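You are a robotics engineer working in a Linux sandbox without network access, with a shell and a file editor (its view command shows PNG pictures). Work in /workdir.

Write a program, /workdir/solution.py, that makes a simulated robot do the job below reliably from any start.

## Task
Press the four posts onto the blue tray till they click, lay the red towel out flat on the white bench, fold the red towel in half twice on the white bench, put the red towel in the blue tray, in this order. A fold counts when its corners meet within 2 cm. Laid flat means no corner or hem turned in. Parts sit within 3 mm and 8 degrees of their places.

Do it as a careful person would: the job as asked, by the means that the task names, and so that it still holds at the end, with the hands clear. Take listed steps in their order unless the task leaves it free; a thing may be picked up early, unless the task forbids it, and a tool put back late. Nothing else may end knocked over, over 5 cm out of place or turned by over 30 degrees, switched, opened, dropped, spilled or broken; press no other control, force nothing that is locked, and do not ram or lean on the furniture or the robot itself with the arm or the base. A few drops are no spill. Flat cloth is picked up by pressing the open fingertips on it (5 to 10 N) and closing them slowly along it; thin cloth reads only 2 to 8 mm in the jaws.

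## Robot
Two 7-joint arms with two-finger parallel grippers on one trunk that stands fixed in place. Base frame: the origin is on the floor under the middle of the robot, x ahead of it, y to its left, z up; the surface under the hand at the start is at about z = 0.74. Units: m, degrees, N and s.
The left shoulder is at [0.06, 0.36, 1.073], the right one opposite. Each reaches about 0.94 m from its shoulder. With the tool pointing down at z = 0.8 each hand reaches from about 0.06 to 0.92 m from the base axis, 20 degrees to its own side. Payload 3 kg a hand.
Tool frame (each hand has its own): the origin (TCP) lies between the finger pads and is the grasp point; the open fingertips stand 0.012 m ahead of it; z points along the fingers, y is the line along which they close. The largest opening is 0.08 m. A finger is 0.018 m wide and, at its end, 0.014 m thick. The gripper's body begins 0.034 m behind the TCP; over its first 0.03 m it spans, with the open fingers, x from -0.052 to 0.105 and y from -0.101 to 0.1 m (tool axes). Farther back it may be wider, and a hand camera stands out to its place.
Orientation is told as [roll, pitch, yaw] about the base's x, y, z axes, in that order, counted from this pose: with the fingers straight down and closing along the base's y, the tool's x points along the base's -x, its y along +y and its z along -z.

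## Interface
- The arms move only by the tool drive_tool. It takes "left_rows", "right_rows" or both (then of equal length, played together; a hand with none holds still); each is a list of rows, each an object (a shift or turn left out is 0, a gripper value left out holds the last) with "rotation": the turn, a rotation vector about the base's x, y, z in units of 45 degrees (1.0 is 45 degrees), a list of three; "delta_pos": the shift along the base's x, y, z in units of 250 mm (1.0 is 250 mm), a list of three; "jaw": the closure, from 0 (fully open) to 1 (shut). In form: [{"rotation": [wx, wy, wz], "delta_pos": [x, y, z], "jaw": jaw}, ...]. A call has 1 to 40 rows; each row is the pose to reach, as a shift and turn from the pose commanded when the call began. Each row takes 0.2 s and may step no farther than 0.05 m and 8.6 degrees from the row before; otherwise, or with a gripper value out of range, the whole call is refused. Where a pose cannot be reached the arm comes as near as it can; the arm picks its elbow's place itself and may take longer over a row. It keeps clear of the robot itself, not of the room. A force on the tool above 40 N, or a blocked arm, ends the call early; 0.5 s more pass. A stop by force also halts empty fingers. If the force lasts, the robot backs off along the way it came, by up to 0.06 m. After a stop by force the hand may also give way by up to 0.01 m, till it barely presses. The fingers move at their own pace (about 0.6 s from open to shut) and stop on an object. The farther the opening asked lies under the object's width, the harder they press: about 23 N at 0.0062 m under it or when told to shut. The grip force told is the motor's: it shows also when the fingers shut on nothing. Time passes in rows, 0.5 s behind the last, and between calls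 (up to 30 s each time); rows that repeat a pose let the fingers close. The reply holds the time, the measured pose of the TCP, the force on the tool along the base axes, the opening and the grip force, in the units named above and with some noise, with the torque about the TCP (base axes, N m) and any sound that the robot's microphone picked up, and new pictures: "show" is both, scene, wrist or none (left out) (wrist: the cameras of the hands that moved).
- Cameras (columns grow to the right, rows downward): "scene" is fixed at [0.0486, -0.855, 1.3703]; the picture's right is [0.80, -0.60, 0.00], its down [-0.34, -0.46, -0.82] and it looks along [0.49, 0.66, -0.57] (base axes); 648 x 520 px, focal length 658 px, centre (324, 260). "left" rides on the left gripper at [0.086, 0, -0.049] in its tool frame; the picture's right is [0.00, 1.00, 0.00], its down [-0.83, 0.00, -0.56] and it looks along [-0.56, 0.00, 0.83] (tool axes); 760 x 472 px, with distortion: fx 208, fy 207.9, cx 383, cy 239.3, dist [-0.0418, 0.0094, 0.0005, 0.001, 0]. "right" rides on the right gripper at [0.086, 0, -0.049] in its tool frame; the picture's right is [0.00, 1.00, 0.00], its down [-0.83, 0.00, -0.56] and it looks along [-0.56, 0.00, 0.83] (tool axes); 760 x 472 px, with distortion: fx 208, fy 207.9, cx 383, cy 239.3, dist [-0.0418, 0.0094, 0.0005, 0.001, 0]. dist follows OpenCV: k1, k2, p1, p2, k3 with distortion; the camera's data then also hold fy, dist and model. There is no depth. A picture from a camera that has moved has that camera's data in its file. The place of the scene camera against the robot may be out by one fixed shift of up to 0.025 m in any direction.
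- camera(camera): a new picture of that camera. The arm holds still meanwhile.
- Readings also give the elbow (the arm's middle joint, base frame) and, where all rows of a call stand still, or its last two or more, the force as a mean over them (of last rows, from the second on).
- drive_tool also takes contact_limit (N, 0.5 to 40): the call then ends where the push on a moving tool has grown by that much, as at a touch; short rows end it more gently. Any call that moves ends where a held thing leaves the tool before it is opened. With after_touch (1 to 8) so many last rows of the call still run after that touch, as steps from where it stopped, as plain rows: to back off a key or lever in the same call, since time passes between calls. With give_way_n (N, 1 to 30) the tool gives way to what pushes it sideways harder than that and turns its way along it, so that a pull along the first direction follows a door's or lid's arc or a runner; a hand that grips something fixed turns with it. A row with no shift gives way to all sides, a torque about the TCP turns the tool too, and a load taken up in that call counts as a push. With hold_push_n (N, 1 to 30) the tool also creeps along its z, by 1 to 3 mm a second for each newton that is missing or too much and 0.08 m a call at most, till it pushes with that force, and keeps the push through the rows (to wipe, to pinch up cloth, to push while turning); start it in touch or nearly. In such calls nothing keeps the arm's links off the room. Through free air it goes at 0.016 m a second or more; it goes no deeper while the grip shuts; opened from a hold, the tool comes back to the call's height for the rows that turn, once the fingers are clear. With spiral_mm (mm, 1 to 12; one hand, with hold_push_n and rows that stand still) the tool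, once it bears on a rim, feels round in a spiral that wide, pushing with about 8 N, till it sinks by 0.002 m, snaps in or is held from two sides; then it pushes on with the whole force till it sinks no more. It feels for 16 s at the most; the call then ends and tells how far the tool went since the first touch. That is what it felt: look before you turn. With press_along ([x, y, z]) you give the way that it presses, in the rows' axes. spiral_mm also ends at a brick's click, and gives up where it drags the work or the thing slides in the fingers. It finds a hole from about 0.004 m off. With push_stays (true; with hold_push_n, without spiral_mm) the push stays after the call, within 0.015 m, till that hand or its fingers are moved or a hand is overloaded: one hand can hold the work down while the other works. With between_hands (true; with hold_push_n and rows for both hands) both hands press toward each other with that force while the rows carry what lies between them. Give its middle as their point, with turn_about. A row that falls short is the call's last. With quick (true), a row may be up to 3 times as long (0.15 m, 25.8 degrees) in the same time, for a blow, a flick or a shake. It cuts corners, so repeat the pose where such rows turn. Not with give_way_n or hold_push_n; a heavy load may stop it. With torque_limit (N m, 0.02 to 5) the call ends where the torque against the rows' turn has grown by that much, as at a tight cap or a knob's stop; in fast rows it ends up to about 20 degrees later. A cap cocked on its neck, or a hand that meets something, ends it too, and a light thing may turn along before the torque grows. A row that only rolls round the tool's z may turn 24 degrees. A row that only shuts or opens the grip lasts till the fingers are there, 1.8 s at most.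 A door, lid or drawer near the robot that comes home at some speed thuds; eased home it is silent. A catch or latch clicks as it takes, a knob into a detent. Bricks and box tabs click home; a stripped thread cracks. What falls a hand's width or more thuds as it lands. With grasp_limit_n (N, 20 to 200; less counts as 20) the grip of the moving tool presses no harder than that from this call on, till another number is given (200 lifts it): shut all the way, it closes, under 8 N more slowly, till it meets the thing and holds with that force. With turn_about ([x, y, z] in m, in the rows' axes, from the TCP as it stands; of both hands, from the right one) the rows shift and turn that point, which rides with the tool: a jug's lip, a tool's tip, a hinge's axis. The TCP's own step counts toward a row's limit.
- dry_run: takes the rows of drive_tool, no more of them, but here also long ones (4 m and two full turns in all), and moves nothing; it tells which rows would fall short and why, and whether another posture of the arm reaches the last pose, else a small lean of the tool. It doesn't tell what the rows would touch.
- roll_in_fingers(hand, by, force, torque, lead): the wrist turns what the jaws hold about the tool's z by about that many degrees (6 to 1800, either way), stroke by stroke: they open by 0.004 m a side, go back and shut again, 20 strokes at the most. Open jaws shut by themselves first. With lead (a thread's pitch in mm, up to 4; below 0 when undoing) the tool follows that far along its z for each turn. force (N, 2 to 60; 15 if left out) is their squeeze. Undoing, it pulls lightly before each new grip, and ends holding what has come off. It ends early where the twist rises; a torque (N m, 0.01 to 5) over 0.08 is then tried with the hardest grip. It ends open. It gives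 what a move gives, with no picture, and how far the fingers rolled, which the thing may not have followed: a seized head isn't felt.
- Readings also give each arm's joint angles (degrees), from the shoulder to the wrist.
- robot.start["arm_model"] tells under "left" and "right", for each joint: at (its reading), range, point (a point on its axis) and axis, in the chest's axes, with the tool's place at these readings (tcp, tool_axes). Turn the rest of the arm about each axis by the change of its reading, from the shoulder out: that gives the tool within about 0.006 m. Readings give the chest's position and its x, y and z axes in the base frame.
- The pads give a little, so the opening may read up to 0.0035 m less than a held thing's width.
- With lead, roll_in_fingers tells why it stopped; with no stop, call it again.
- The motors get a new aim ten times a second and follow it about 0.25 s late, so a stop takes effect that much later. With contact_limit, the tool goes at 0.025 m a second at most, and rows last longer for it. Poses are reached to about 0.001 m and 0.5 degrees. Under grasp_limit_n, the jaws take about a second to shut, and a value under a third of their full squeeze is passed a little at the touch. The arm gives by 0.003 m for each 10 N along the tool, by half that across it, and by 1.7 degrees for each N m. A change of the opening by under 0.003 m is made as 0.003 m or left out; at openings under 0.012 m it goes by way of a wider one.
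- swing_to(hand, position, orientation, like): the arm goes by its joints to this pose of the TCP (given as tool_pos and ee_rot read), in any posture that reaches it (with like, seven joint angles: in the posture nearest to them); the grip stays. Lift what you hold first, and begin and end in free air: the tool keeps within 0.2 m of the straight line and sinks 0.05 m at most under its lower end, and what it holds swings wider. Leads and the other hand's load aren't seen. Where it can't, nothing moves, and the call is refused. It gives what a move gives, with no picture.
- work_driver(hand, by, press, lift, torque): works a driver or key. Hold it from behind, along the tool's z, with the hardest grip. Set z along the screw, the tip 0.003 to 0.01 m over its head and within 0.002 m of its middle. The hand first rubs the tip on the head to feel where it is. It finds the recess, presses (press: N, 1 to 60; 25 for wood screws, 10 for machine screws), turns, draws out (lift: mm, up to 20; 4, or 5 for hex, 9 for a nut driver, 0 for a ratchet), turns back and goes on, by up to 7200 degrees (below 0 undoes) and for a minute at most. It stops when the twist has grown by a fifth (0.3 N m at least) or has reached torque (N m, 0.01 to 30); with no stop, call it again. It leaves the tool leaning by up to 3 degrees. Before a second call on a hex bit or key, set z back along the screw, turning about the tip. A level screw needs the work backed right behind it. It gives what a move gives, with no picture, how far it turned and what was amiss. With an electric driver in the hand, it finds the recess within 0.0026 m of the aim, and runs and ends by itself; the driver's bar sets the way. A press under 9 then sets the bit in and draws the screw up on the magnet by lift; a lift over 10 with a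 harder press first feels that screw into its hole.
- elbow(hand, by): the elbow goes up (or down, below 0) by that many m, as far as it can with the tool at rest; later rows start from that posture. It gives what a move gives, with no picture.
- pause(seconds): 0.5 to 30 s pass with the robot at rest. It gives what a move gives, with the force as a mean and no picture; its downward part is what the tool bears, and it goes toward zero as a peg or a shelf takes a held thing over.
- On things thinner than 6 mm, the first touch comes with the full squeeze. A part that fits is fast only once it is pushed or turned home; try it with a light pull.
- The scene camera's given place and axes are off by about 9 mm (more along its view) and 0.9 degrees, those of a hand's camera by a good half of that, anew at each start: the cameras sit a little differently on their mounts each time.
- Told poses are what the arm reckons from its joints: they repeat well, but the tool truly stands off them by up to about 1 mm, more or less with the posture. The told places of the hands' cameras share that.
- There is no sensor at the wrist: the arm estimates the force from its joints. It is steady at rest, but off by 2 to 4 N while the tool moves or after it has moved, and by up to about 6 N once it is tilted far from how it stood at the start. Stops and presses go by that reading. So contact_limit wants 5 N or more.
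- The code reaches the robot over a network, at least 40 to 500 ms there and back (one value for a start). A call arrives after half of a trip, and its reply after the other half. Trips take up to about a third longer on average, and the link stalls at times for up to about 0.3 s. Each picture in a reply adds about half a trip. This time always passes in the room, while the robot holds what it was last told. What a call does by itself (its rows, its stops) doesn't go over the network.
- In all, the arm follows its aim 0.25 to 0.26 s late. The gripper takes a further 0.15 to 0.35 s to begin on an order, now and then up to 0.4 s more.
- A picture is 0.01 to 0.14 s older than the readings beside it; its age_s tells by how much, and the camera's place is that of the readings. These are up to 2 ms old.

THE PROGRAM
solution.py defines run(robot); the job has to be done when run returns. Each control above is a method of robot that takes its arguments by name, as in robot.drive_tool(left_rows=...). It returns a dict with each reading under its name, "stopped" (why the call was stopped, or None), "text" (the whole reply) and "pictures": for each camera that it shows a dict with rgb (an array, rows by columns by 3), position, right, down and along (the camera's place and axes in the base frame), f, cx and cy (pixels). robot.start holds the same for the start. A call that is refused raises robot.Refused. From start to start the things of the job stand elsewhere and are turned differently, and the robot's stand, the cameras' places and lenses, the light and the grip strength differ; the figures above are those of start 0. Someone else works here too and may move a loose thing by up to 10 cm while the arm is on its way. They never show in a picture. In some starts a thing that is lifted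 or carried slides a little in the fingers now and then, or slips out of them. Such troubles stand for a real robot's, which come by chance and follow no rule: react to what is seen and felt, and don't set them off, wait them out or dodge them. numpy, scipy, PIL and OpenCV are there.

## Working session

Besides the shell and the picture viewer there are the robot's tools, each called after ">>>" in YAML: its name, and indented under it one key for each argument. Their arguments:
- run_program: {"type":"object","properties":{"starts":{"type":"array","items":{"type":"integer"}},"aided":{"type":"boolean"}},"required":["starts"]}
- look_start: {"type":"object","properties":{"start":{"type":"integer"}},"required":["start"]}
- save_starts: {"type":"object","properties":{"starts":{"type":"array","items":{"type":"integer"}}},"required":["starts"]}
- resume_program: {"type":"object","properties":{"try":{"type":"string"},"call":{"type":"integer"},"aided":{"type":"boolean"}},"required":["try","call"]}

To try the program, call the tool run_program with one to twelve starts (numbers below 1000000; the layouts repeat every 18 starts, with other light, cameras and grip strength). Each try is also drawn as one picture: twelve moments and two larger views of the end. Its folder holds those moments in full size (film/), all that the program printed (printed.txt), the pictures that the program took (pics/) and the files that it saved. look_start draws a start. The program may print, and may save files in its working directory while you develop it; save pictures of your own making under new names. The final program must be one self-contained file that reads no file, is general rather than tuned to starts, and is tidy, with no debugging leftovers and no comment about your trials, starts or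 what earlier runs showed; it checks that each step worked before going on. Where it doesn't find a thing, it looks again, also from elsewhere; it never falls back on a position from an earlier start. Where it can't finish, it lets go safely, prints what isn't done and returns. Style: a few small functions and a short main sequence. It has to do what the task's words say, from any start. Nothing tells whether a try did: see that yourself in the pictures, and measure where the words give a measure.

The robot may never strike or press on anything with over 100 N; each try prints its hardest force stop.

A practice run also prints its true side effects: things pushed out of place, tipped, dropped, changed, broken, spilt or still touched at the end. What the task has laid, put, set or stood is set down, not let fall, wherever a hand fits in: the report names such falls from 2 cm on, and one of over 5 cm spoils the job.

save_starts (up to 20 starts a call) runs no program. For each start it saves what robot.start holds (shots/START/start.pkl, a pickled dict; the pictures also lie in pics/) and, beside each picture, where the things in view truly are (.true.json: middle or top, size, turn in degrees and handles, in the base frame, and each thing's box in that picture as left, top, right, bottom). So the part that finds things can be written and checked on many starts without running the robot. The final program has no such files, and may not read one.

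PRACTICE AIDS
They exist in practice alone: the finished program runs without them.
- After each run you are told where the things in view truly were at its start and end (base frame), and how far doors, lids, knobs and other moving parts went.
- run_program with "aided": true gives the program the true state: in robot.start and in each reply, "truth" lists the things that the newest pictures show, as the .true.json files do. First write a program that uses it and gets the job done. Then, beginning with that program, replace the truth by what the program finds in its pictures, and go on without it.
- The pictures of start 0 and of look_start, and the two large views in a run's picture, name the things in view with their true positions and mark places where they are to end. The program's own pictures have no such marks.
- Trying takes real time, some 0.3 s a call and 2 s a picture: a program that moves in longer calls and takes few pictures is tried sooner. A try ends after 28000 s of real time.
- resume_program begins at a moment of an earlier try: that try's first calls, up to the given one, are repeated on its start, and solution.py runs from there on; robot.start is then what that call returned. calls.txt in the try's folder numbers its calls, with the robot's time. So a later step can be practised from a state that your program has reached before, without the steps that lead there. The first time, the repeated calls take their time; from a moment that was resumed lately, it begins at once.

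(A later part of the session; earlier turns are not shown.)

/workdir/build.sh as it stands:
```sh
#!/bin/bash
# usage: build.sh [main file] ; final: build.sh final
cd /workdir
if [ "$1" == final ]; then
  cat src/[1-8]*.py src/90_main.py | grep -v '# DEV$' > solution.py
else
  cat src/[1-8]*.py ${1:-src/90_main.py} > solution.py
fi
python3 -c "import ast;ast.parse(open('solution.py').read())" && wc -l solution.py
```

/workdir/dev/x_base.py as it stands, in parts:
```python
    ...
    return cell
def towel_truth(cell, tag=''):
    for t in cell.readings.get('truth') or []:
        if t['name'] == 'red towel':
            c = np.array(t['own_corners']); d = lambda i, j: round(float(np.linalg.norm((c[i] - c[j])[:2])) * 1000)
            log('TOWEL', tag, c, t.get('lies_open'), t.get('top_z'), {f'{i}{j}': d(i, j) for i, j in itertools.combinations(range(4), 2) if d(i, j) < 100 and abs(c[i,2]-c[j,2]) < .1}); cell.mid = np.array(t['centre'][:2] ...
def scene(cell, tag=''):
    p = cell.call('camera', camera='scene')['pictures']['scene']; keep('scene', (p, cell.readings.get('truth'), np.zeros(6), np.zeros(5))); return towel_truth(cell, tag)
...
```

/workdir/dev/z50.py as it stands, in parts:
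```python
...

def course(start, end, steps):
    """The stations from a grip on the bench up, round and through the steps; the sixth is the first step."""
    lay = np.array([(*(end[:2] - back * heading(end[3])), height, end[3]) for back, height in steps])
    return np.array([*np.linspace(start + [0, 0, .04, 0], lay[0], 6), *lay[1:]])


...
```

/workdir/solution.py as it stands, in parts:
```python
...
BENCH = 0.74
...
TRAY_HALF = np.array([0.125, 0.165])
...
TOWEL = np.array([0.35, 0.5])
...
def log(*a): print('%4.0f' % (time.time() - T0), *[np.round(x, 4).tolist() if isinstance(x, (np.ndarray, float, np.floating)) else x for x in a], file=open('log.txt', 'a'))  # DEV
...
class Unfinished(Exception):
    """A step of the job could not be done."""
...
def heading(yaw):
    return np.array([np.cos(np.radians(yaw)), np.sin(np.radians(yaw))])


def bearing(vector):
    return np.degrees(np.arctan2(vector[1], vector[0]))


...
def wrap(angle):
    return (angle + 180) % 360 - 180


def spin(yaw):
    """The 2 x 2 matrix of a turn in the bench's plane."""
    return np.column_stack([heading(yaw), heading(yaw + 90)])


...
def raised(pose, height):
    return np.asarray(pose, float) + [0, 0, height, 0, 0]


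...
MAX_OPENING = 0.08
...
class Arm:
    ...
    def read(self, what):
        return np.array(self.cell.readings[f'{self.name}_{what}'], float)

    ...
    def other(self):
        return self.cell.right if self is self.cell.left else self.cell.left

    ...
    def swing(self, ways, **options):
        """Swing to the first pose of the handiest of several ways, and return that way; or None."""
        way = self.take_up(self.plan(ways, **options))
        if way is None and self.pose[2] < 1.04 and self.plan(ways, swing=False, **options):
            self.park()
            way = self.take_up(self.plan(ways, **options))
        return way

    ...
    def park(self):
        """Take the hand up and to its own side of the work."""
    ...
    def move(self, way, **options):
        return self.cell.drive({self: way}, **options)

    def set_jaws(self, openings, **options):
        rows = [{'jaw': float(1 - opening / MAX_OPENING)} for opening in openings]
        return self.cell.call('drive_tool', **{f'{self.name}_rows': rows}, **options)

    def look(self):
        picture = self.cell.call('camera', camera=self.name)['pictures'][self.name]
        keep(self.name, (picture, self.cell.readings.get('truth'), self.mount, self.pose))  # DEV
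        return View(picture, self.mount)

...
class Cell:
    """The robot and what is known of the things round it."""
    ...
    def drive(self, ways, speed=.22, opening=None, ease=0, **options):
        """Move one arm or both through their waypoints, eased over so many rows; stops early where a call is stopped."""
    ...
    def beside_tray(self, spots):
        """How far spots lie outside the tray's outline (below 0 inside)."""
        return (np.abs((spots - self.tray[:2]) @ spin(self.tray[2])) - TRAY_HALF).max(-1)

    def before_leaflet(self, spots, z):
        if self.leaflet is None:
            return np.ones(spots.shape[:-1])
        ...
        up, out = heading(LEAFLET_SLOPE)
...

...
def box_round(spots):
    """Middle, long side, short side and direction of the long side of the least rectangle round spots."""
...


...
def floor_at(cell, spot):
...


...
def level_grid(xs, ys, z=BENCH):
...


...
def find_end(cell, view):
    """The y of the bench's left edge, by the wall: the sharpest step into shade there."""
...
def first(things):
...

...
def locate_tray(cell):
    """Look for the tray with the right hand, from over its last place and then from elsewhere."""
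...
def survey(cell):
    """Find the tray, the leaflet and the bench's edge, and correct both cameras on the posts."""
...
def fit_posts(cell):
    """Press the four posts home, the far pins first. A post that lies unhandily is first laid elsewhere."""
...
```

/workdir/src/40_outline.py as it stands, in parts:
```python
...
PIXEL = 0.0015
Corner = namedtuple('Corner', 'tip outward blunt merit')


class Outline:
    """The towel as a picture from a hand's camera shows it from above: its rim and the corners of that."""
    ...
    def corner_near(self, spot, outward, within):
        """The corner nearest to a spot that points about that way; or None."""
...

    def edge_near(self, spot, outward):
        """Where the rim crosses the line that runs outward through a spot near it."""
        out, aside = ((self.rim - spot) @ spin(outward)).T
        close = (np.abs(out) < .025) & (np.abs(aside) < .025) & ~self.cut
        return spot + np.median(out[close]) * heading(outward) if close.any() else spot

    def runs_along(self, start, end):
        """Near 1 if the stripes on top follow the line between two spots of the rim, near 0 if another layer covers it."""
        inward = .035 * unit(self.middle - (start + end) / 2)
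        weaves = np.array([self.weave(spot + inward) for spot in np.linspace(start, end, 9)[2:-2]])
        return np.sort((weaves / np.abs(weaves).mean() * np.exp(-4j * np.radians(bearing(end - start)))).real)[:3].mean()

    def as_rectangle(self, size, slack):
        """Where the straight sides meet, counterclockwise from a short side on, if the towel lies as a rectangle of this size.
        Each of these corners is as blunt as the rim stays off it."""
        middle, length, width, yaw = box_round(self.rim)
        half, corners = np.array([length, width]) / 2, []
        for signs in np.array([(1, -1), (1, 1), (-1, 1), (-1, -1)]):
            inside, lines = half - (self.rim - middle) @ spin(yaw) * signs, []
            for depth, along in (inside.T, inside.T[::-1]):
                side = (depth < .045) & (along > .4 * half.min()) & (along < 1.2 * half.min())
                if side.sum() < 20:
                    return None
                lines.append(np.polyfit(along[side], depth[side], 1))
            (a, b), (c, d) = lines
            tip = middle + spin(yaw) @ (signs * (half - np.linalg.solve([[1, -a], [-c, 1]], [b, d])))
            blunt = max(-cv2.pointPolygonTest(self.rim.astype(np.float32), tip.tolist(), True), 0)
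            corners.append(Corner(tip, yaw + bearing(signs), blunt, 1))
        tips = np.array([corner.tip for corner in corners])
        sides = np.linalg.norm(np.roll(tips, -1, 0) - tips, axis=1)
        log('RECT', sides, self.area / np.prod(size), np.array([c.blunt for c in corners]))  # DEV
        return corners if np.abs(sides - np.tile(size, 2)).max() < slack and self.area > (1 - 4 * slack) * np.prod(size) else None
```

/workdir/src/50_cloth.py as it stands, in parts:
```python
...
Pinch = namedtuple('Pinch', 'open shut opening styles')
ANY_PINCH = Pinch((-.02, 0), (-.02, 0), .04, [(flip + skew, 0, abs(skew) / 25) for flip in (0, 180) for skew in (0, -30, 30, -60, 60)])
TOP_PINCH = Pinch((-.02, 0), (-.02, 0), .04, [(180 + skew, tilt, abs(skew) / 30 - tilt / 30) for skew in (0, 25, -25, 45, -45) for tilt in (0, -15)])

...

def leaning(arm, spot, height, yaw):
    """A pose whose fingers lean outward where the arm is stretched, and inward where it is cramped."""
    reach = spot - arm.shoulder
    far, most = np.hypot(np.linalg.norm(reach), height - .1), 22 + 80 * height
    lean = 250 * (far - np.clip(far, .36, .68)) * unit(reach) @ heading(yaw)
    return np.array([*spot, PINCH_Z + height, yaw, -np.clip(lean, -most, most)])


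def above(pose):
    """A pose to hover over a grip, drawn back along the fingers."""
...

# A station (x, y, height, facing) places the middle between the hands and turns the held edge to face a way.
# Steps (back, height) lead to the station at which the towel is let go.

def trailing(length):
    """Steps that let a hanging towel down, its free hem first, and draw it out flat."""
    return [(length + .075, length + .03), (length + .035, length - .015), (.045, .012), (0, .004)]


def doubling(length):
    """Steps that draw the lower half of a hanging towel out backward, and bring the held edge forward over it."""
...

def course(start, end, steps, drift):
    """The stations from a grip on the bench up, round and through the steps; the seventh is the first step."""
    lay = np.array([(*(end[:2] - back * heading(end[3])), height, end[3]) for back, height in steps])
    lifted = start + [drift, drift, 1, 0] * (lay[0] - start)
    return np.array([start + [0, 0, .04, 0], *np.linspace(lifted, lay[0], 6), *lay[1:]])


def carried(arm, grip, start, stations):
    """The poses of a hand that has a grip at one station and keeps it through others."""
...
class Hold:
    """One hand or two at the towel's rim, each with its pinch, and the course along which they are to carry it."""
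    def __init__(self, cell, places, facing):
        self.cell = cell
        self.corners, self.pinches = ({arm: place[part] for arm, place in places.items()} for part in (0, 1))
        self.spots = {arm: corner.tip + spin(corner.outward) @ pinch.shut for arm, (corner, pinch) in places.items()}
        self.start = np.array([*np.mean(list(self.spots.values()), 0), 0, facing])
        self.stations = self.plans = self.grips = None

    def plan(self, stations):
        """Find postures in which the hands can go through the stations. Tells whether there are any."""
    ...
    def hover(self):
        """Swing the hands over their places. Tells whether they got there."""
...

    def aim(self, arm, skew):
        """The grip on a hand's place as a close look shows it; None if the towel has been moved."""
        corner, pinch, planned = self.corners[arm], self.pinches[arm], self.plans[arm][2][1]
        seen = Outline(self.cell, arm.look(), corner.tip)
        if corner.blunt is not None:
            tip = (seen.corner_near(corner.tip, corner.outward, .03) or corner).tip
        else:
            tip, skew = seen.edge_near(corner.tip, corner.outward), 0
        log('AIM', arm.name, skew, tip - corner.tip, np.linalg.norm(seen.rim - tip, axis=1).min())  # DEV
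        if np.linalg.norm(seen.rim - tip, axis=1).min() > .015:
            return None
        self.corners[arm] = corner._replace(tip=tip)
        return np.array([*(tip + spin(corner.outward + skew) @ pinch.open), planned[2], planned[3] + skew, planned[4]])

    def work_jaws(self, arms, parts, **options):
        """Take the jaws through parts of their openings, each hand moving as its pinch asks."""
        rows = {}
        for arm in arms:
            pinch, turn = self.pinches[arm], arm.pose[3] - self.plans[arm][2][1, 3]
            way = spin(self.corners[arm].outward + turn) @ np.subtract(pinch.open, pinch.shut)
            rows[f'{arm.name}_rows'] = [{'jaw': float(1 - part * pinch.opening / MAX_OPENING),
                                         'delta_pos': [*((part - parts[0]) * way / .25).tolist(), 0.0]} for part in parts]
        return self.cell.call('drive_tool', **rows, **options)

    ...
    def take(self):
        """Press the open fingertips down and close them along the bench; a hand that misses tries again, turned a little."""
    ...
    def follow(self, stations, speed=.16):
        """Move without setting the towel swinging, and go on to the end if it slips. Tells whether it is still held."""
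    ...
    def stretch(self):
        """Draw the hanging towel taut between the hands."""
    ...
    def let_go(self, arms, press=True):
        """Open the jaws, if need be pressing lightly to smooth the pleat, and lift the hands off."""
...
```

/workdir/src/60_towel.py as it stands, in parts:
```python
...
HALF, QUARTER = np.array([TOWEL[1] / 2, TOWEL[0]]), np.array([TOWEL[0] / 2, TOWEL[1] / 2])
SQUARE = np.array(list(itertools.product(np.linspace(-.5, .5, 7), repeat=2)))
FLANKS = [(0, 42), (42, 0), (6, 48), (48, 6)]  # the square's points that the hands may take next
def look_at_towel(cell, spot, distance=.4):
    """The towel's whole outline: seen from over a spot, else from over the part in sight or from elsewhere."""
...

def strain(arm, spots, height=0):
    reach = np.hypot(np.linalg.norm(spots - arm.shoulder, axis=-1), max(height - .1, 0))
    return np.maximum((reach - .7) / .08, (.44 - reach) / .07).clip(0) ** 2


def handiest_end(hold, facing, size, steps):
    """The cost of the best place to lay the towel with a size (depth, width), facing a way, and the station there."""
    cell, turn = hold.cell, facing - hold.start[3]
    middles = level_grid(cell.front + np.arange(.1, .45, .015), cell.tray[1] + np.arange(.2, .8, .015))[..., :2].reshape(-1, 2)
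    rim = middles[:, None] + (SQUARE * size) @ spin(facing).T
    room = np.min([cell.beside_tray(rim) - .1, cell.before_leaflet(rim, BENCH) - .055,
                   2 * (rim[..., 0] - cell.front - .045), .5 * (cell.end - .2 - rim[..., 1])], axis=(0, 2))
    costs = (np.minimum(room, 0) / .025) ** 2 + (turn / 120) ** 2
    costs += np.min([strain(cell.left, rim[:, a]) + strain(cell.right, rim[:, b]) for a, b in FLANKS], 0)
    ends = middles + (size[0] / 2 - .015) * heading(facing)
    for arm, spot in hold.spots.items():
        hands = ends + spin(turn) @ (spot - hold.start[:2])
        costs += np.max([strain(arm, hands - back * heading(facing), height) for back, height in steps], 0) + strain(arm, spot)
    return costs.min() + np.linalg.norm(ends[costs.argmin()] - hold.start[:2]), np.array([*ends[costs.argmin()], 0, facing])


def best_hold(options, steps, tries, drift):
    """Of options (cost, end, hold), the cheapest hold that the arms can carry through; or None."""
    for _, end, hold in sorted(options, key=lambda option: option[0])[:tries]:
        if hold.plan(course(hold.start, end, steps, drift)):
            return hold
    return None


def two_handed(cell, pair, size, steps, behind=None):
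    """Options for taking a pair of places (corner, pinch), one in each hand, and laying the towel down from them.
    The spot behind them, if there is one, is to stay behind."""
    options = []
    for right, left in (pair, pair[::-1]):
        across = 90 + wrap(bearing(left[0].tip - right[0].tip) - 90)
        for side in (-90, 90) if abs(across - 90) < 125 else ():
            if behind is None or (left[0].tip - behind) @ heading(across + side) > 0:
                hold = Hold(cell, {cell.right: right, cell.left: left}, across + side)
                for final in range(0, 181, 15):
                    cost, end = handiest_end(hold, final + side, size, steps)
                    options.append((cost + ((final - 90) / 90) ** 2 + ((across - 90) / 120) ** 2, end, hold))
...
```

View /workdir/v/a.png

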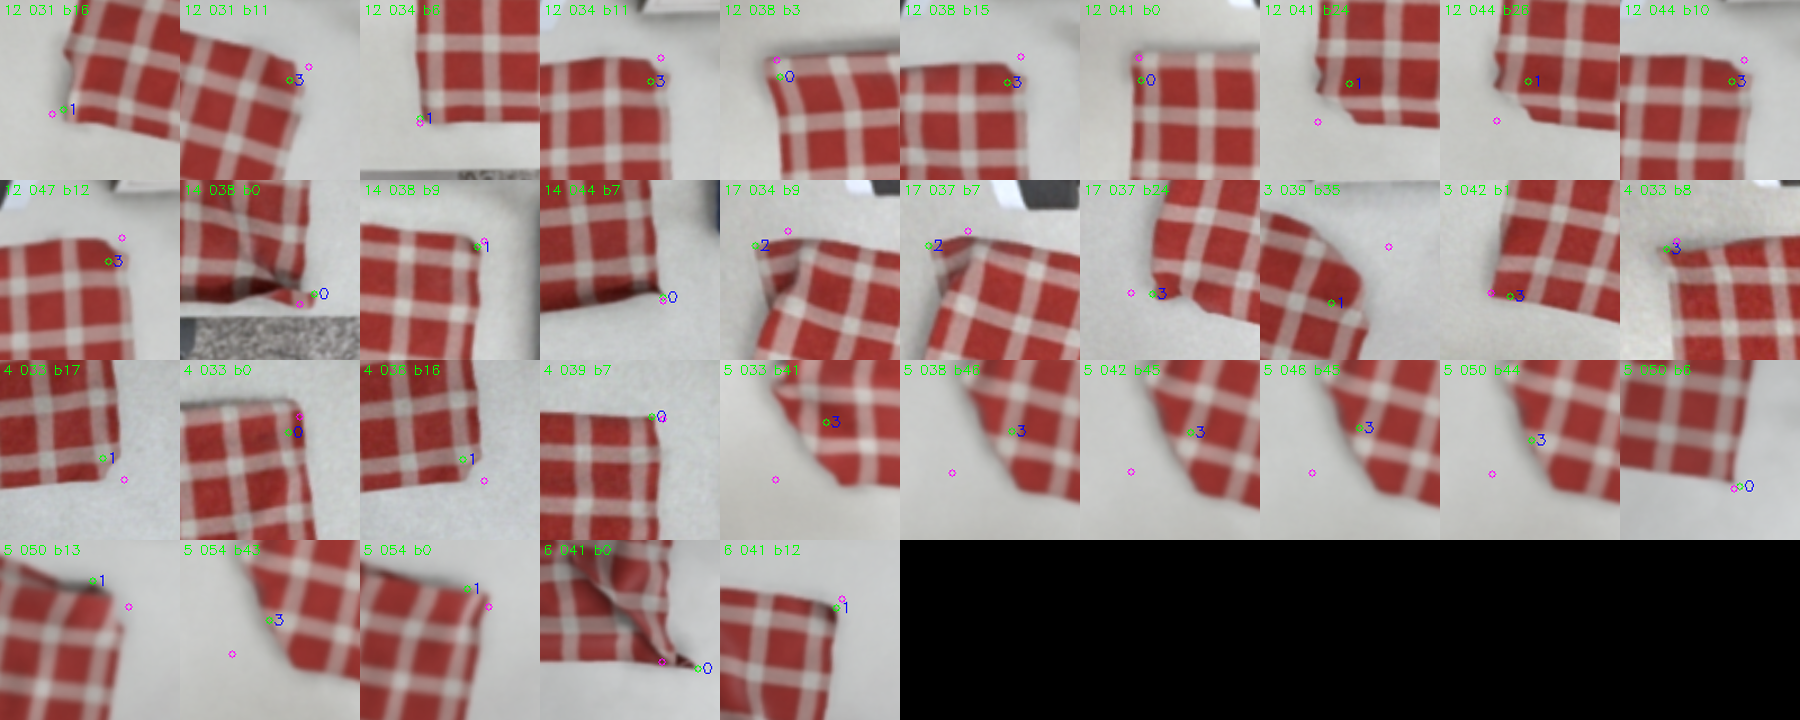

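```bash
cd /workdir; python3 - <<'E'
import re
s=open('src/40_outline.py').read()
a=s.index('    def edge_near'); b=s.index('    def runs_along')
s=s[:a]+s[b:]
s=s.replace("""        half, corners = np.array([length, width]) / 2, []
        for signs in np.array([(1, -1), (1, 1), (-1, 1), (-1, -1)]):""","""        half, corners = np.array([length, width]) / 2, []
        for signs in ROUND:""")
s=s.replace("Corner = namedtuple('Corner', 'tip outward blunt merit')\n","Corner = namedtuple('Corner', 'tip outward blunt merit')\nROUND = np.array([(1, -1), (1, 1), (-1, 1), (-1, -1)])\n")
open('src/40_outline.py','w').write(s)

s=open('src/50_cloth.py').read()
a=s.index('TOP_PINCH ='); b=s.index('def leaning')
s=s[:a]+'''# An end is held a flap's length from its hem and a little inside its sides; the flap is swept out when it is let go.
FLAP, INSET, SWEEP = 0.05, 0.012, 0.06


def scoops(pair, inset=INSET):
    """The places (corner, pinch) for the two corners of an end: one finger holds the cloth, the other sweeps the hem in."""
    outward, opening, places = bearing(pair[1].tip - pair[0].tip) - 90, FLAP + .006, []
    for corner, side in zip(pair, (1, -1)):
        ends = [spin(45 * side) @ [part * opening - FLAP, side * (inset + 1.4 * max(corner.blunt - .008, 0))] for part in (.5, 0)]
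        styles = [(135 * side, tilt, abs(tilt) / 40) for tilt in (0, -12, 12, -24)]
        places.append((corner._replace(outward=outward - 45 * side), Pinch(*ends, opening, styles)))
    return places


'''+s[b:]
a=s.index('# A station (x, y'); b=s.index('def course')
s=s[:a]+'''# A station (x, y, height, facing) places the middle between the hands and turns the held edge to face a way.
# Steps (back, height) count from where that edge is to end.

def trailing(depth, inset=.014):
    """Steps that let a hanging towel down, its free hem first, and draw it out flat."""
    return [(depth + .075, depth - inset + .03), (depth + .035, depth - inset - .015), (inset + .01, .03), (inset, .025), (inset, .003)]


'''+s[b:]
a=s.index('    def aim(self'); b=s.index('    def work_jaws')
s=s[:a]+'''    def aim(self, arm, skew=0, shut=False):
        """The pose at a hand's place as a close look shows it; None if the towel has been moved."""
        corner, pinch, planned = self.corners[arm], self.pinches[arm], self.plans[arm][2][1]
        seen = Outline(self.cell, arm.look(), corner.tip)
        sharp = seen.corner_near(corner.tip, corner.outward, .03) if corner.blunt < .012 else None
        log('AIM', arm.name, skew, sharp and sharp.tip - corner.tip, np.linalg.norm(seen.rim - corner.tip, axis=1).min())  # DEV
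        if not sharp and np.linalg.norm(seen.rim - corner.tip, axis=1).min() > .025 + corner.blunt:
            return None
        self.corners[arm] = corner = corner._replace(tip=(sharp or corner).tip)
        spot = corner.tip + spin(corner.outward + skew) @ (pinch.shut if shut else pinch.open)
        return np.array([*spot, planned[2], planned[3] + skew, planned[4]])

'''+s[b:]
s=s.replace("'jaw': float(1 - part * pinch.opening / MAX_OPENING),","'jaw': float(max(1 - part * pinch.opening / MAX_OPENING, 0)),")
s=s.rstrip('\n')+'''

    def sweep_out(self):
        """Open the jaws and sweep the flap out forward, then lift the hands off."""
        ahead = np.array([*(SWEEP * heading(self.stations[-1, 3])), 0, 0, 0])
        self.cell.drive({arm: [arm.pose, arm.pose, arm.pose + ahead] for arm in self.grips}, speed=.06, opening=.03)
        self.cell.drive({arm: [raised(arm.pose, .035), above(arm.pose)] for arm in self.grips}, speed=.12)


'''
open('src/50_cloth.py','w').write(s)

s=open('src/60_towel.py').read()
a=s.index('def strain')
head=s[:a]
open('src/60_towel.py','w').write(head+'''def strain(arm, spots, height=0):
    reach = np.hypot(np.linalg.norm(spots - arm.shoulder, axis=-1), max(height - .1, 0))
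    return np.maximum((reach - .7) / .08, (.44 - reach) / .07).clip(0) ** 2


def handiest_end(hold, facing, size, steps):
    """The cost of the best place to lay the towel with a size (depth, width), facing a way, and the station there."""
    cell, turn = hold.cell, facing - hold.start[3]
    middles = level_grid(cell.front + np.arange(.1, .45, .015), cell.tray[1] + np.arange(.2, .8, .015))[..., :2].reshape(-1, 2)
    rim = middles[:, None] + (SQUARE * size) @ spin(facing).T
    room = np.min([cell.beside_tray(rim) - .1, cell.before_leaflet(rim, BENCH) - .055,
                   2 * (rim[..., 0] - cell.front - .03), .5 * (cell.end - .2 - rim[..., 1])], axis=(0, 2))
    costs = (np.minimum(room, 0) / .025) ** 2 + (turn / 120) ** 2
    costs += np.min([strain(cell.left, rim[:, a]) + strain(cell.right, rim[:, b]) for a, b in FLANKS], 0)
    ends = middles + size[0] / 2 * heading(facing)
    for arm, spot in hold.spots.items():
        hands = ends + spin(turn) @ (spot - hold.start[:2])
        costs += np.max([strain(arm, hands - back * heading(facing), height) for back, height in steps], 0) + strain(arm, spot)
    return costs.min() + np.linalg.norm(ends[costs.argmin()] - hold.start[:2]), np.array([*ends[costs.argmin()], 0, facing])


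def best_hold(options, steps, tries=5):
    """Of options (cost, end, hold), the cheapest hold that the arms can carry through; or None."""
    for _, end, hold in sorted(options, key=lambda option: option[0])[:tries]:
        if hold.plan(course(hold.start, end, steps)):
            hold.middle = end[:2] - (steps[1][0] - .035) / 2 * heading(end[3])
            return hold
    return None


def two_handed(cell, towel, places, steps, flip):
    """Options for taking two places (corner, pinch), one in each hand, and laying the towel down, flipped or as it lies."""
    options = []
    for right, left in (places, places[::-1]):
        across = 90 + wrap(bearing(left[0].tip - right[0].tip) - 90)
        side = 90 if ((left[0].tip - towel.middle) @ heading(across + 90) > 0) != flip else -90
        if abs(across - 90) < 125:
            hold = Hold(cell, {cell.right: right, cell.left: left}, across + side)
            for final in (45, 60, 70, 80, 90, 100, 110):
                cost, end = handiest_end(hold, final + side, TOWEL, steps)
                options.append((cost + ((final - 90) / 20) ** 2 + ((across - 90) / 120) ** 2, end, hold))
    return options


def hold_by_pair(cell, towel, tried):
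    """A hold on two corners that seem to end a long hem or, failing that, on two that lie opposite; or None.
    A layer that lies over the hem falls open only if the towel is flipped."""
    ranked, steps = [], trailing(TOWEL[0])
    for pair in itertools.combinations(towel.corners, 2):
        poorer, better = sorted(pair, key=lambda corner: corner.merit)
        line = better.tip - poorer.tip
        span, merit = np.linalg.norm(line), poorer.merit + better.merit
        repeats = sum(all(np.linalg.norm(spots - corner.tip, axis=1).min() < .05 for corner in pair) for spots in tried)
        if 25 < abs(wrap(better.outward - bearing(line))) < 65 and .45 < span < .54 and better.merit > .5:
            covered = towel.runs_along(poorer.tip, better.tip) < .5
            ranked.append((2 + merit - 15 * abs(span - TOWEL[1]) - 1.2 * covered - 1.5 * repeats, pair, covered or repeats > 1))
        elif span > .5:
            ranked.append((.5 * merit + 5 * (span - .6) - .3 * repeats, pair, False))
    log('PAIRS', [(round(m, 2), np.round([c.tip for c in p], 2).tolist(), f) for m, p, f in ranked])  # DEV
    return first(best_hold(two_handed(cell, towel, [(corner, ANY_PINCH) for corner in pair], steps, flip), steps)
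                 for score, pair, flip in sorted(ranked, key=lambda item: -item[0])[:4] if score > -.4)


def hold_by_one(cell, towel, tried):
    """A hold on the likeliest of the towel's own corners, or on any spot of its rim; or None."""
    spots = towel.rim[::len(towel.rim) // 8]
    corners = towel.corners + [Corner(spot, bearing(spot - towel.middle), 0, -1) for spot in spots]
    steps, size = trailing(.58, .02), np.array([.58, .2])

    def promise(corner):
        repeats = sum(np.linalg.norm(spots - corner.tip, axis=1).min() < .04 for spots in tried)
        return corner.merit + np.linalg.norm(corner.tip - towel.middle) - .5 * repeats

    for corner in sorted(corners, key=promise, reverse=True):
        holds = [Hold(cell, {arm: (corner, ANY_PINCH)}, corner.outward) for arm in (cell.left, cell.right)]
        hold = best_hold([(*handiest_end(hold, corner.outward + wrap(facing - corner.outward), size, steps), hold)
                          for hold in holds for facing in (-105, -90, -75, 75, 90, 105)], steps)
        if hold:
            return hold
    return None


def lay_out(cell, towel, tried):
    """Hang the towel up and lay it down more open. Hung by one corner it shows the opposite one; hung by these, the others."""
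    hold = hold_by_pair(cell, towel, tried) or hold_by_one(cell, towel, tried)
    if hold is None:
        raise Unfinished('the towel lies out of reach')
    if not hold.take():
        tried.append(np.array([*hold.spots.values()]))
        return towel.middle
    if hold.follow(hold.stations[:7], .22) and len(hold.grips) == 2:
        hold.stretch()
    if hold.follow(hold.stations[6:]):
        tried.append(np.array([arm.pose[:2] for arm in hold.grips]))
    hold.let_go(hold.grips)
    return hold.middle


def turn_over(cell, towel, corners):
    """Lay the open towel down on its other face, which brings what was tucked under to the top. Tells where it lies then."""
    steps, options = [*trailing(TOWEL[0], FLAP), (FLAP - SWEEP, .003)], []
    for pair in (corners[1:3], [corners[3], corners[0]]):
        options += [(cost + 40 * (pair[0].blunt + pair[1].blunt), end, hold)
                    for cost, end, hold in two_handed(cell, towel, scoops(pair), steps, True)]
    hold = best_hold(options, steps, 14)
    if hold is None or not hold.take():
        return None
    hold.follow(hold.stations[:7], .22)
    scene(cell, 'hung')  # DEV
    hold.follow(hold.stations[6:-1])
    hold.sweep_out()
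    return hold.middle


def wipe(cell, corner):
    """Pin the towel with one fingertip and wipe a corner outward with the other."""
    depth = .036 + 1.6 * corner.blunt
    pinch = Pinch((MAX_OPENING / 2 - depth, 0), (-depth, 0), MAX_OPENING,
                  [(turn, tilt, abs(tilt) / 25) for turn in (-90, 90) for tilt in (0, -15, 15)])
    holds = [Hold(cell, {arm: (corner, pinch)}, corner.outward) for arm in (cell.left, cell.right)]
    stroke = np.array([holds[0].start + [*(MAX_OPENING / 2 * heading(corner.outward)), .003, 0]])
    hold = min((hold for hold in holds if hold.plan(stroke)), key=lambda hold: hold.cost, default=None)
    if hold and hold.hover():
        arm, = hold.plans
        pose = hold.aim(arm, shut=True)
        if pose is not None:
            arm.move([raised(pose, .05)], opening=0)
            arm.move([raised(pose, .03), raised(pose, .005)], speed=.1)
            hold.let_go([arm])
            arm.look()  # DEV


def faults(towel, corners, slack):
    """The corners that are turned in, or that end a side which is too short."""
    tips = np.array([corner.tip for corner in corners])
    short = np.tile(TOWEL, 2) - np.linalg.norm(np.roll(tips, -1, 0) - tips, axis=1) > 1.5 * slack
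    return [corner for k, corner in enumerate(corners) if corner.blunt > slack or short[k] or short[k - 1]]


def spread_towel(cell, spot):
    """Lay the towel out flat, with no corner or hem turned in."""
    tried, mends = [], 0
    for _ in range(18):
        towel = look_at_towel(cell, spot)
        corners = towel.as_rectangle(TOWEL, .055)
        if corners is None:
            spot = lay_out(cell, towel, tried)
            continue
        faulty, spot = faults(towel, corners, .009 + .001 * max(mends - 3, 0)), towel.middle
        log('FAULTS', mends, len(faulty))  # DEV
        if not faulty:
            return towel
        mends += 1
        if mends % 2:
            for corner in faulty:
                wipe(cell, corner)
        else:
            spot = first([turn_over(cell, towel, corners), spot])
    raise Unfinished('the towel could not be laid flat')


''')
s=open('src/50_cloth.py').read()
s=s.replace("def course(start, end, steps, drift):","def course(start, end, steps):").replace("[drift, drift, 1, 0]","[.7, .7, 1, 0]")
s=s.replace("self.stations = self.plans = self.grips = None","self.stations = self.plans = self.grips = self.middle = None")
open('src/50_cloth.py','w').write(s)
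E
cat > src/70_fold.py <<'E'
# ---------------------------------------------------------------- sliding and folding

def axis_near(towel, lie):
    """The direction of the towel's long axis that is nearest to one believed."""
    return lie + wrap(2 * (box_round(towel.rim)[3] - lie)) / 2


def slide(cell, start, goal, turn):
    """Press the open fingertips on the towel's middle, and shift and turn it. Tells what part of that one hand could do."""
    height = floor_at(cell, start) - BENCH + .004
    for part in (1, .5, .25):
        choices = []
        for arm in (cell.left, cell.right):
            lines = [[leaning(arm, start + along * (goal - start), height, yaw + along * turn) for along in np.linspace(0, part, 4)]
                     for yaw in range(0, 360, 30)]
            ways = [[above(line[0]), *line, above(line[-1])] for line in lines]
            choices += [(cost, arm, ways) for cost, _, _ in arm.plan(ways, swing=False, alone=True, count=1)]
        for _, arm, ways in sorted(choices, key=lambda choice: choice[0]):
            arm.other.park()
            way = arm.swing(ways)
            if way is not None:
                arm.move([raised(way[1], .03), raised(way[1], .008)], speed=.12, opening=MAX_OPENING)
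                push = {'hold_push_n': 5, 'press_along': [0, 0, -1]}
                arm.set_jaws([MAX_OPENING] * 5, **push)
                arm.move(raised(way[2:-1], arm.pose[2] - way[1, 2]), speed=.06, **push)
                arm.move([raised(arm.pose, .03), above(arm.pose)], speed=.12)
                log('SLID', arm.name, part, start, goal, turn)  # DEV
                return part
    raise Unfinished('the towel lies out of reach')


def shift_towel(cell, towel, lie, goal, wanted):
    """Slide the towel, whose long axis points along lie, toward a place and direction. Returns its outline and lie then."""
    middle, length, _, _ = box_round(towel.rim)
    turn = wrap(wanted - lie)
    part = slide(cell, middle, goal, 1.1 * turn)
    towel = look_at_towel(cell, middle + part * (goal - middle), .2 + .4 * length)
    return towel, axis_near(towel, lie + .9 * part * turn)


def hold_for_fold(cell, pair, size, pulls=(0, .05, .1)):
    """A hold on an end's two corners from which the hands can lift it till half of the towel hangs, and carry it over; or None.
    Where the other end is out of reach, they pull the towel back as they lift it."""
    facing, half = bearing(pair[1].tip - pair[0].tip) + 90, size[1] / 2 - FLAP
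    gap, lift = .004 if size is TOWEL else .008, half + .03
    steps = [(0, lift), lift * heading(60), (half, .07), (half + .06, gap), (half + .06 + SWEEP, gap)]
    for pull in pulls:
        hold = Hold(cell, dict(zip((cell.right, cell.left), sorted(scoops(pair), key=lambda place: place[0].tip @ heading(50)))), facing)
        crease = hold.start[:2] + np.array([(.04 - pull, across * size[0]) for across in (-.5, 0, .5)]) @ spin(facing).T
        stations = [hold.start + [0, 0, .03, 0], *(hold.start + [*((ahead - pull) * heading(facing)), height, 0] for ahead, height in steps)]
        if room_for(cell, crease) > 0 and hold.plan(np.array(stations)):
            return hold
    return None


def room_for(cell, spots):
    """How far spots stay on the free part of the bench."""
    return np.min([cell.beside_tray(spots) - .015, cell.before_leaflet(spots, BENCH) - .005, spots[..., 0] - cell.front], axis=(0, -1))


def place_for_fold(cell, towel, size, ends):
    """The nearest place and direction of the long axis in which the towel can be folded well from one of its ends."""
    places = []
    for x, y, lie in itertools.product(np.arange(.14, .33, .02), np.arange(.3, .62, .03), range(-90, 270, 10)):
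        middle = np.array([cell.front + x, cell.tray[1] + y])
        tips = middle + (ROUND * size[::-1] / 2) @ spin(lie).T
        if room_for(cell, middle + (SQUARE * size[::-1]) @ spin(lie).T) > .01 and -20 < wrap(2 * lie + 90) / 2 + 45 < 110:
            hands = np.array([sorted(middle + (ahead * size[1] * heading(lie) + np.outer([-.5, .5], size[0] * heading(lie + 90))),
                                     key=lambda spot: spot @ heading(50)) for ahead in (.4, -.25)])
            cost = strain(cell.right, hands[:, 0]).sum() + strain(cell.left, hands[:, 1]).sum()
            places += [(cost + 4 * np.linalg.norm(middle - towel.middle) + abs(wrap(lie - end)) / 60, middle, lie, tips, end) for end in ends]
    for _, middle, lie, tips, end in sorted(places, key=lambda place: place[0])[:40]:
        hold = hold_for_fold(cell, [Corner(tip, 0, 0, 1) for tip in tips[:2]], size, (0, .05))
        if hold and hold.cost < 2.6:
            return middle, end, lie
    raise Unfinished('there is no place where the towel can be folded')


def meet_corners(hold, creased):
    """The poses in which the hands are to come down, by the corners that their cameras show below.
    A creased side stands up from the bench, and so tells wrongly how far aside it lies."""
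    station, ahead, aside = hold.stations[-2], {}, []
    turn = spin(station[3])
    for arm, grip in hold.grips.items():
        spot, slant = carried(arm, grip, hold.start, [station])[0][:2], wrap(hold.corners[arm].outward - station[3])
        expected = spot + turn @ (spin(slant) @ hold.pinches[arm].shut * [1, -1] - [.009, 0])
        below = Outline(hold.cell, arm.look(), spot).corner_near(expected, station[3] + slant / 3, .09)
        log('BELOW', arm.name, below and below.tip, below and (below.tip - expected) @ turn, below and below.blunt)  # DEV
        if below:
            ahead[arm], shift = (below.tip - expected) @ turn
            aside += [shift] if creased is None or heading(hold.corners[arm].outward) @ heading(creased) < 0 else []
    shifts = {arm: turn @ [ahead.get(arm, sum(ahead.values())), np.mean(aside or [0])] for arm in hold.grips}
    return {arm: carried(arm, grip, hold.start, [station + [*shifts[arm], 0, 0]])[0] for arm, grip in hold.grips.items()}


def carry_over(hold, creased):
    """Bring the held end down on the other one. Tells whether it stayed in the hands."""
    cell, ahead = hold.cell, np.array([*heading(hold.start[3]), 0, 0, 0])
    towel_truth(cell, 'taken')  # DEV
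    hold.follow(hold.stations[:2], .14)
    scene(cell, 'up')  # DEV
    held = hold.follow(hold.stations[2:-2], .14)
    ends = meet_corners(hold, creased)
    towel_truth(cell, 'near')  # DEV
    cell.drive({arm: [raised(end - .02 * ahead, .025), end] for arm, end in ends.items()}, speed=.1, ease=3)
    for a in hold.grips: a.look()  # DEV
    towel_truth(cell, 'down')  # DEV
    hold.sweep_out()
    for a in hold.grips: a.look()  # DEV
    return held


def fold_towel(cell, towel, size, lie, ends=(0, 180)):
    """Fold the towel in half, by the end that its long axis points to (0) or by the other (180).
    Returns its outline and the direction from its middle to the crease, or None."""
    for _ in range(6):
        lie, corners = axis_near(towel, lie), towel.as_rectangle(size, .04)
        if corners is None:
            return None
        pairs = {end: max(corners[:2], corners[2:], key=lambda pair: pair[0].tip @ heading(lie + end)) for end in ends}
        holds = {end: hold for end in ends if (hold := hold_for_fold(cell, pairs[end], size))}
        if not holds:
            goal, end, wanted = place_for_fold(cell, towel, size, [lie + end for end in ends])
            towel, lie = shift_towel(cell, towel, lie, goal, wanted - end + lie)
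            continue
        end = min(holds, key=lambda end: holds[end].cost)
        hold = holds[end]
        if hold.take():
            held = carry_over(hold, None if size is TOWEL else lie - 90)
            towel = look_at_towel(cell, hold.stations[-3, :2] - .1 * (size[1] - .3) * heading(hold.start[3]), .33)
            return (towel, lie + end) if held and towel.as_rectangle(HALF if size is TOWEL else QUARTER, .03) else None
        towel = look_at_towel(cell, towel.middle)
    return None


E
cat > src/80_tray.py <<'E'
# ---------------------------------------------------------------- into the tray

# The folded towel is drawn in between two posts by its heart, the corner where both creases meet. Its side is 1 if the
# short edge then trails on the left and -1 if on the right. The heart's ways through a long and a short side of the tray
# are given as (inside the rim, toward that side, height).
WAYS_IN = [np.array([(-.03, 0, .012), (-.005, 0, .03), (.07, -.02, .03), (.11, -.02, .022), (.18, .02, .022), (.22, .02, .03),
                     (.278, 0, .03), (.278, 0, .02)]),
           np.array([(-.03, -.055, .012), (-.005, -.055, .04), (.09, -.065, .04), (.15, -.068, .025), (.24, -.072, .022),
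                     (.305, -.078, .022), (.305, -.078, .018)])]
TO_HEART, HEART_ANGLE = np.linalg.norm(QUARTER) / 2, bearing(QUARTER[::-1])
HEART_PINCH = Pinch((-.02, 0), (-.02, 0), .065, [(turn, tilt, tilt / 30) for turn in (0, 180) for tilt in (0, 15)])


def way_in(cell, side):
    """The cost of the best way into the tray, and the heart's stations along it."""
    options = []
    for quarter, skew in itertools.product(range(4), range(-15, 26, 5)):
        inward, (inside, aside, heights) = cell.tray[2] + 90 * quarter, WAYS_IN[quarter % 2].T
        aside = side * (aside + (inside - .1) * np.tan(np.radians(skew)) * (inside < (.25, .1)[quarter % 2]))
        spots = cell.tray[:2] + np.c_[inside - TRAY_HALF[quarter % 2], aside] @ spin(inward).T
        facing = inward + side * skew
        rim = spots[0] - TO_HEART * heading(facing) + (SQUARE * QUARTER[::-1]) @ spin(facing + side * HEART_ANGLE).T
        room = min(cell.before_leaflet(rim, BENCH).min() - .015, (rim[:, 0].min() - cell.front + .03) / 2, 0)
        if heading(inward)[1] < -.3:
            cost = quarter % 2 + (skew / (20, 10)[quarter % 2]) ** 2 + (room / .012) ** 2
            options.append((cost, np.c_[spots, heights, np.full(len(spots), facing)]))
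    return min(options, key=lambda option: option[0])


def bring_to_tray(cell, towel, lie, side):
    """Slide the folded towel till its heart points into the tray. Returns its outline and lie, and the way in."""
    for _ in range(6):
        locate_tray(cell)
        stations = way_in(cell, side)[1]
        goal, wanted = stations[0, :2] - TO_HEART * heading(stations[0, 3]), stations[0, 3] + side * HEART_ANGLE
        log('STAGING', box_round(towel.rim)[0] - goal, wrap(wanted - lie))  # DEV
        if np.linalg.norm(box_round(towel.rim)[0] - goal) < .02 and abs(wrap(wanted - lie)) < 7:
            return towel, lie, stations
        towel, lie = shift_towel(cell, towel, lie, goal, wanted)
    raise Unfinished('the folded towel could not be brought to the tray')


def draw_in(cell, towel, lie, side, stations):
    """Take the heart and draw the towel over the tray's rim. Tells whether the heart was taken."""
    corners, outward = towel.as_rectangle(QUARTER, .04), lie - side * 45
    if corners is None:
        raise Unfinished('the towel has come unfolded')
    heart = max(corners, key=lambda corner: corner.tip @ heading(outward))._replace(outward=outward)
    facing = stations[0, 3] + wrap(lie - side * HEART_ANGLE - stations[0, 3])
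    holds = [Hold(cell, {arm: (heart, HEART_PINCH)}, facing) for arm in (cell.right, cell.left)]
    stations = np.array([holds[0].start + [0, 0, .012, 0], *(stations[1:] + [*(spin(outward) @ HEART_PINCH.shut), 0, 0])])
    hold = next((hold for hold in holds if hold.plan(stations)), None)
    if hold is None:
        raise Unfinished('the folded towel could not be drawn into the tray')
    if not hold.take():
        return False
    scene(cell, 'taken'); hold.follow(stations[:3], .08); scene(cell, 'gate'); hold.follow(stations[3:5], .08); scene(cell, 'half in'); stations = stations[5:]  # DEV
    hold.follow(stations, .08)
    scene(cell, 'in')  # DEV
    hold.let_go(hold.grips, press=False)
    return True


def put_in_tray(cell, towel, lie, side):
    """Bring the folded towel to the tray, draw it in and square it up there."""
    for _ in range(3):
        towel, lie, stations = bring_to_tray(cell, towel, lie, side)
        drawn = draw_in(cell, towel, lie, side, stations)
        towel = look_at_towel(cell, cell.tray[:2] if drawn else towel.middle, .3)
        lie = axis_near(towel, lie)
        if cell.beside_tray(towel.middle) < 0:
            break
    for _ in range(4):
        log('INSIDE', cell.beside_tray(towel.rim).max(), wrap(2 * (cell.tray[2] + 90 - lie)) / 2)  # DEV
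        if cell.beside_tray(towel.rim).max() < -.006:
            return
        if cell.beside_tray(towel.middle) < 0:
            towel, lie = shift_towel(cell, towel, lie, cell.tray[:2], lie + wrap(2 * (cell.tray[2] + 90 - lie)) / 2)
    raise Unfinished('the towel does not lie wholly in the tray')


E
cat > src/90_main.py <<'E'
# ---------------------------------------------------------------- the job

def spread_and_fold(cell, spot):
    """Lay the towel flat and fold it twice, starting afresh if a fold goes wrong. Returns its outline, lie and side."""
    for _ in range(3):
        towel = spread_towel(cell, spot)
        log('STAGE flat', cell.readings['time_s'])  # DEV
        spot, folded = towel.middle, fold_towel(cell, towel, TOWEL, 90)
        log('STAGE fold1', bool(folded), cell.readings['time_s'])  # DEV
        if folded:
            towel, first_crease = folded
            costs = {side: way_in(cell, side)[0] for side in (1, -1)}
            ends = [90 + 90 * side for side in costs if costs[side] < min(costs.values()) + 1]
            folded = fold_towel(cell, towel, HALF, first_crease + 90, ends)
            log('STAGE fold2', bool(folded), cell.readings['time_s'])  # DEV
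        if folded:
            towel, second_crease = folded
            side = 1 if abs(wrap(second_crease - first_crease + 90)) < 90 else -1
            return towel, axis_near(towel, second_crease + 90 * side), side
    raise Unfinished('the towel could not be folded')


def do_job(cell):
    survey(cell)
    fit_posts(cell)
    log('STAGE posts done', cell.readings['time_s'])  # DEV
    spot = cell.heap.data.mean(0) if cell.heap else np.array([cell.front + .27, cell.tray[1] + .45])
    cell.heap, cell.loose = None, []
    cell.left.park()
    cell.end = find_end(cell, cell.left.look())
    put_in_tray(cell, *spread_and_fold(cell, spot))
    log('STAGE done', cell.readings['time_s'])  # DEV


def run(robot):
    cell = Cell(robot)
    try:
        do_job(cell)
    except (Unfinished, robot.Refused) as trouble:
        print('The job is not finished:', trouble)
    except Exception: log(traceback.format_exc()); print('FAILED')  # DEV
    for arm in (cell.left, cell.right):
        try:
            arm.park()
        except (Unfinished, robot.Refused) as trouble:
            print(trouble)
E
python3 - <<'E'
s=open('/workdir/dev/x_base.py').read()
a=s.index('def towel_truth'); b=s.index('def pop')
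open('/workdir/src/15_dev.py','w').write(''.join(l+'  # DEV\n' for l in s[a:b].strip().split('\n')))
open('/workdir/dev/x_base.py','w').write(s[:a]+s[b:])
E
cat src/15_dev.py | cut -c1-150; ./build.sh; python3 -c "exec(open('solution.py').read())"
```

```text
def towel_truth(cell, tag=''):  # DEV
    for t in cell.readings.get('truth') or []:  # DEV
        if t['name'] == 'red towel':  # DEV
            c = np.array(t['own_corners']); d = lambda i, j: round(float(np.linalg.norm((c[i] - c[j])[:2])) * 1000)  # DEV
            log('TOWEL', tag, c, t.get('lies_open'), t.get('top_z'), {f'{i}{j}': d(i, j) for i, j in itertools.combinations(range(4), 2) if d(i, j) < 
def scene(cell, tag=''):  # DEV
    p = cell.call('camera', camera='scene')['pictures']['scene']; keep('scene', (p, cell.readings.get('truth'), np.zeros(6), np.zeros(5))); return tow
1576 solution.py
```

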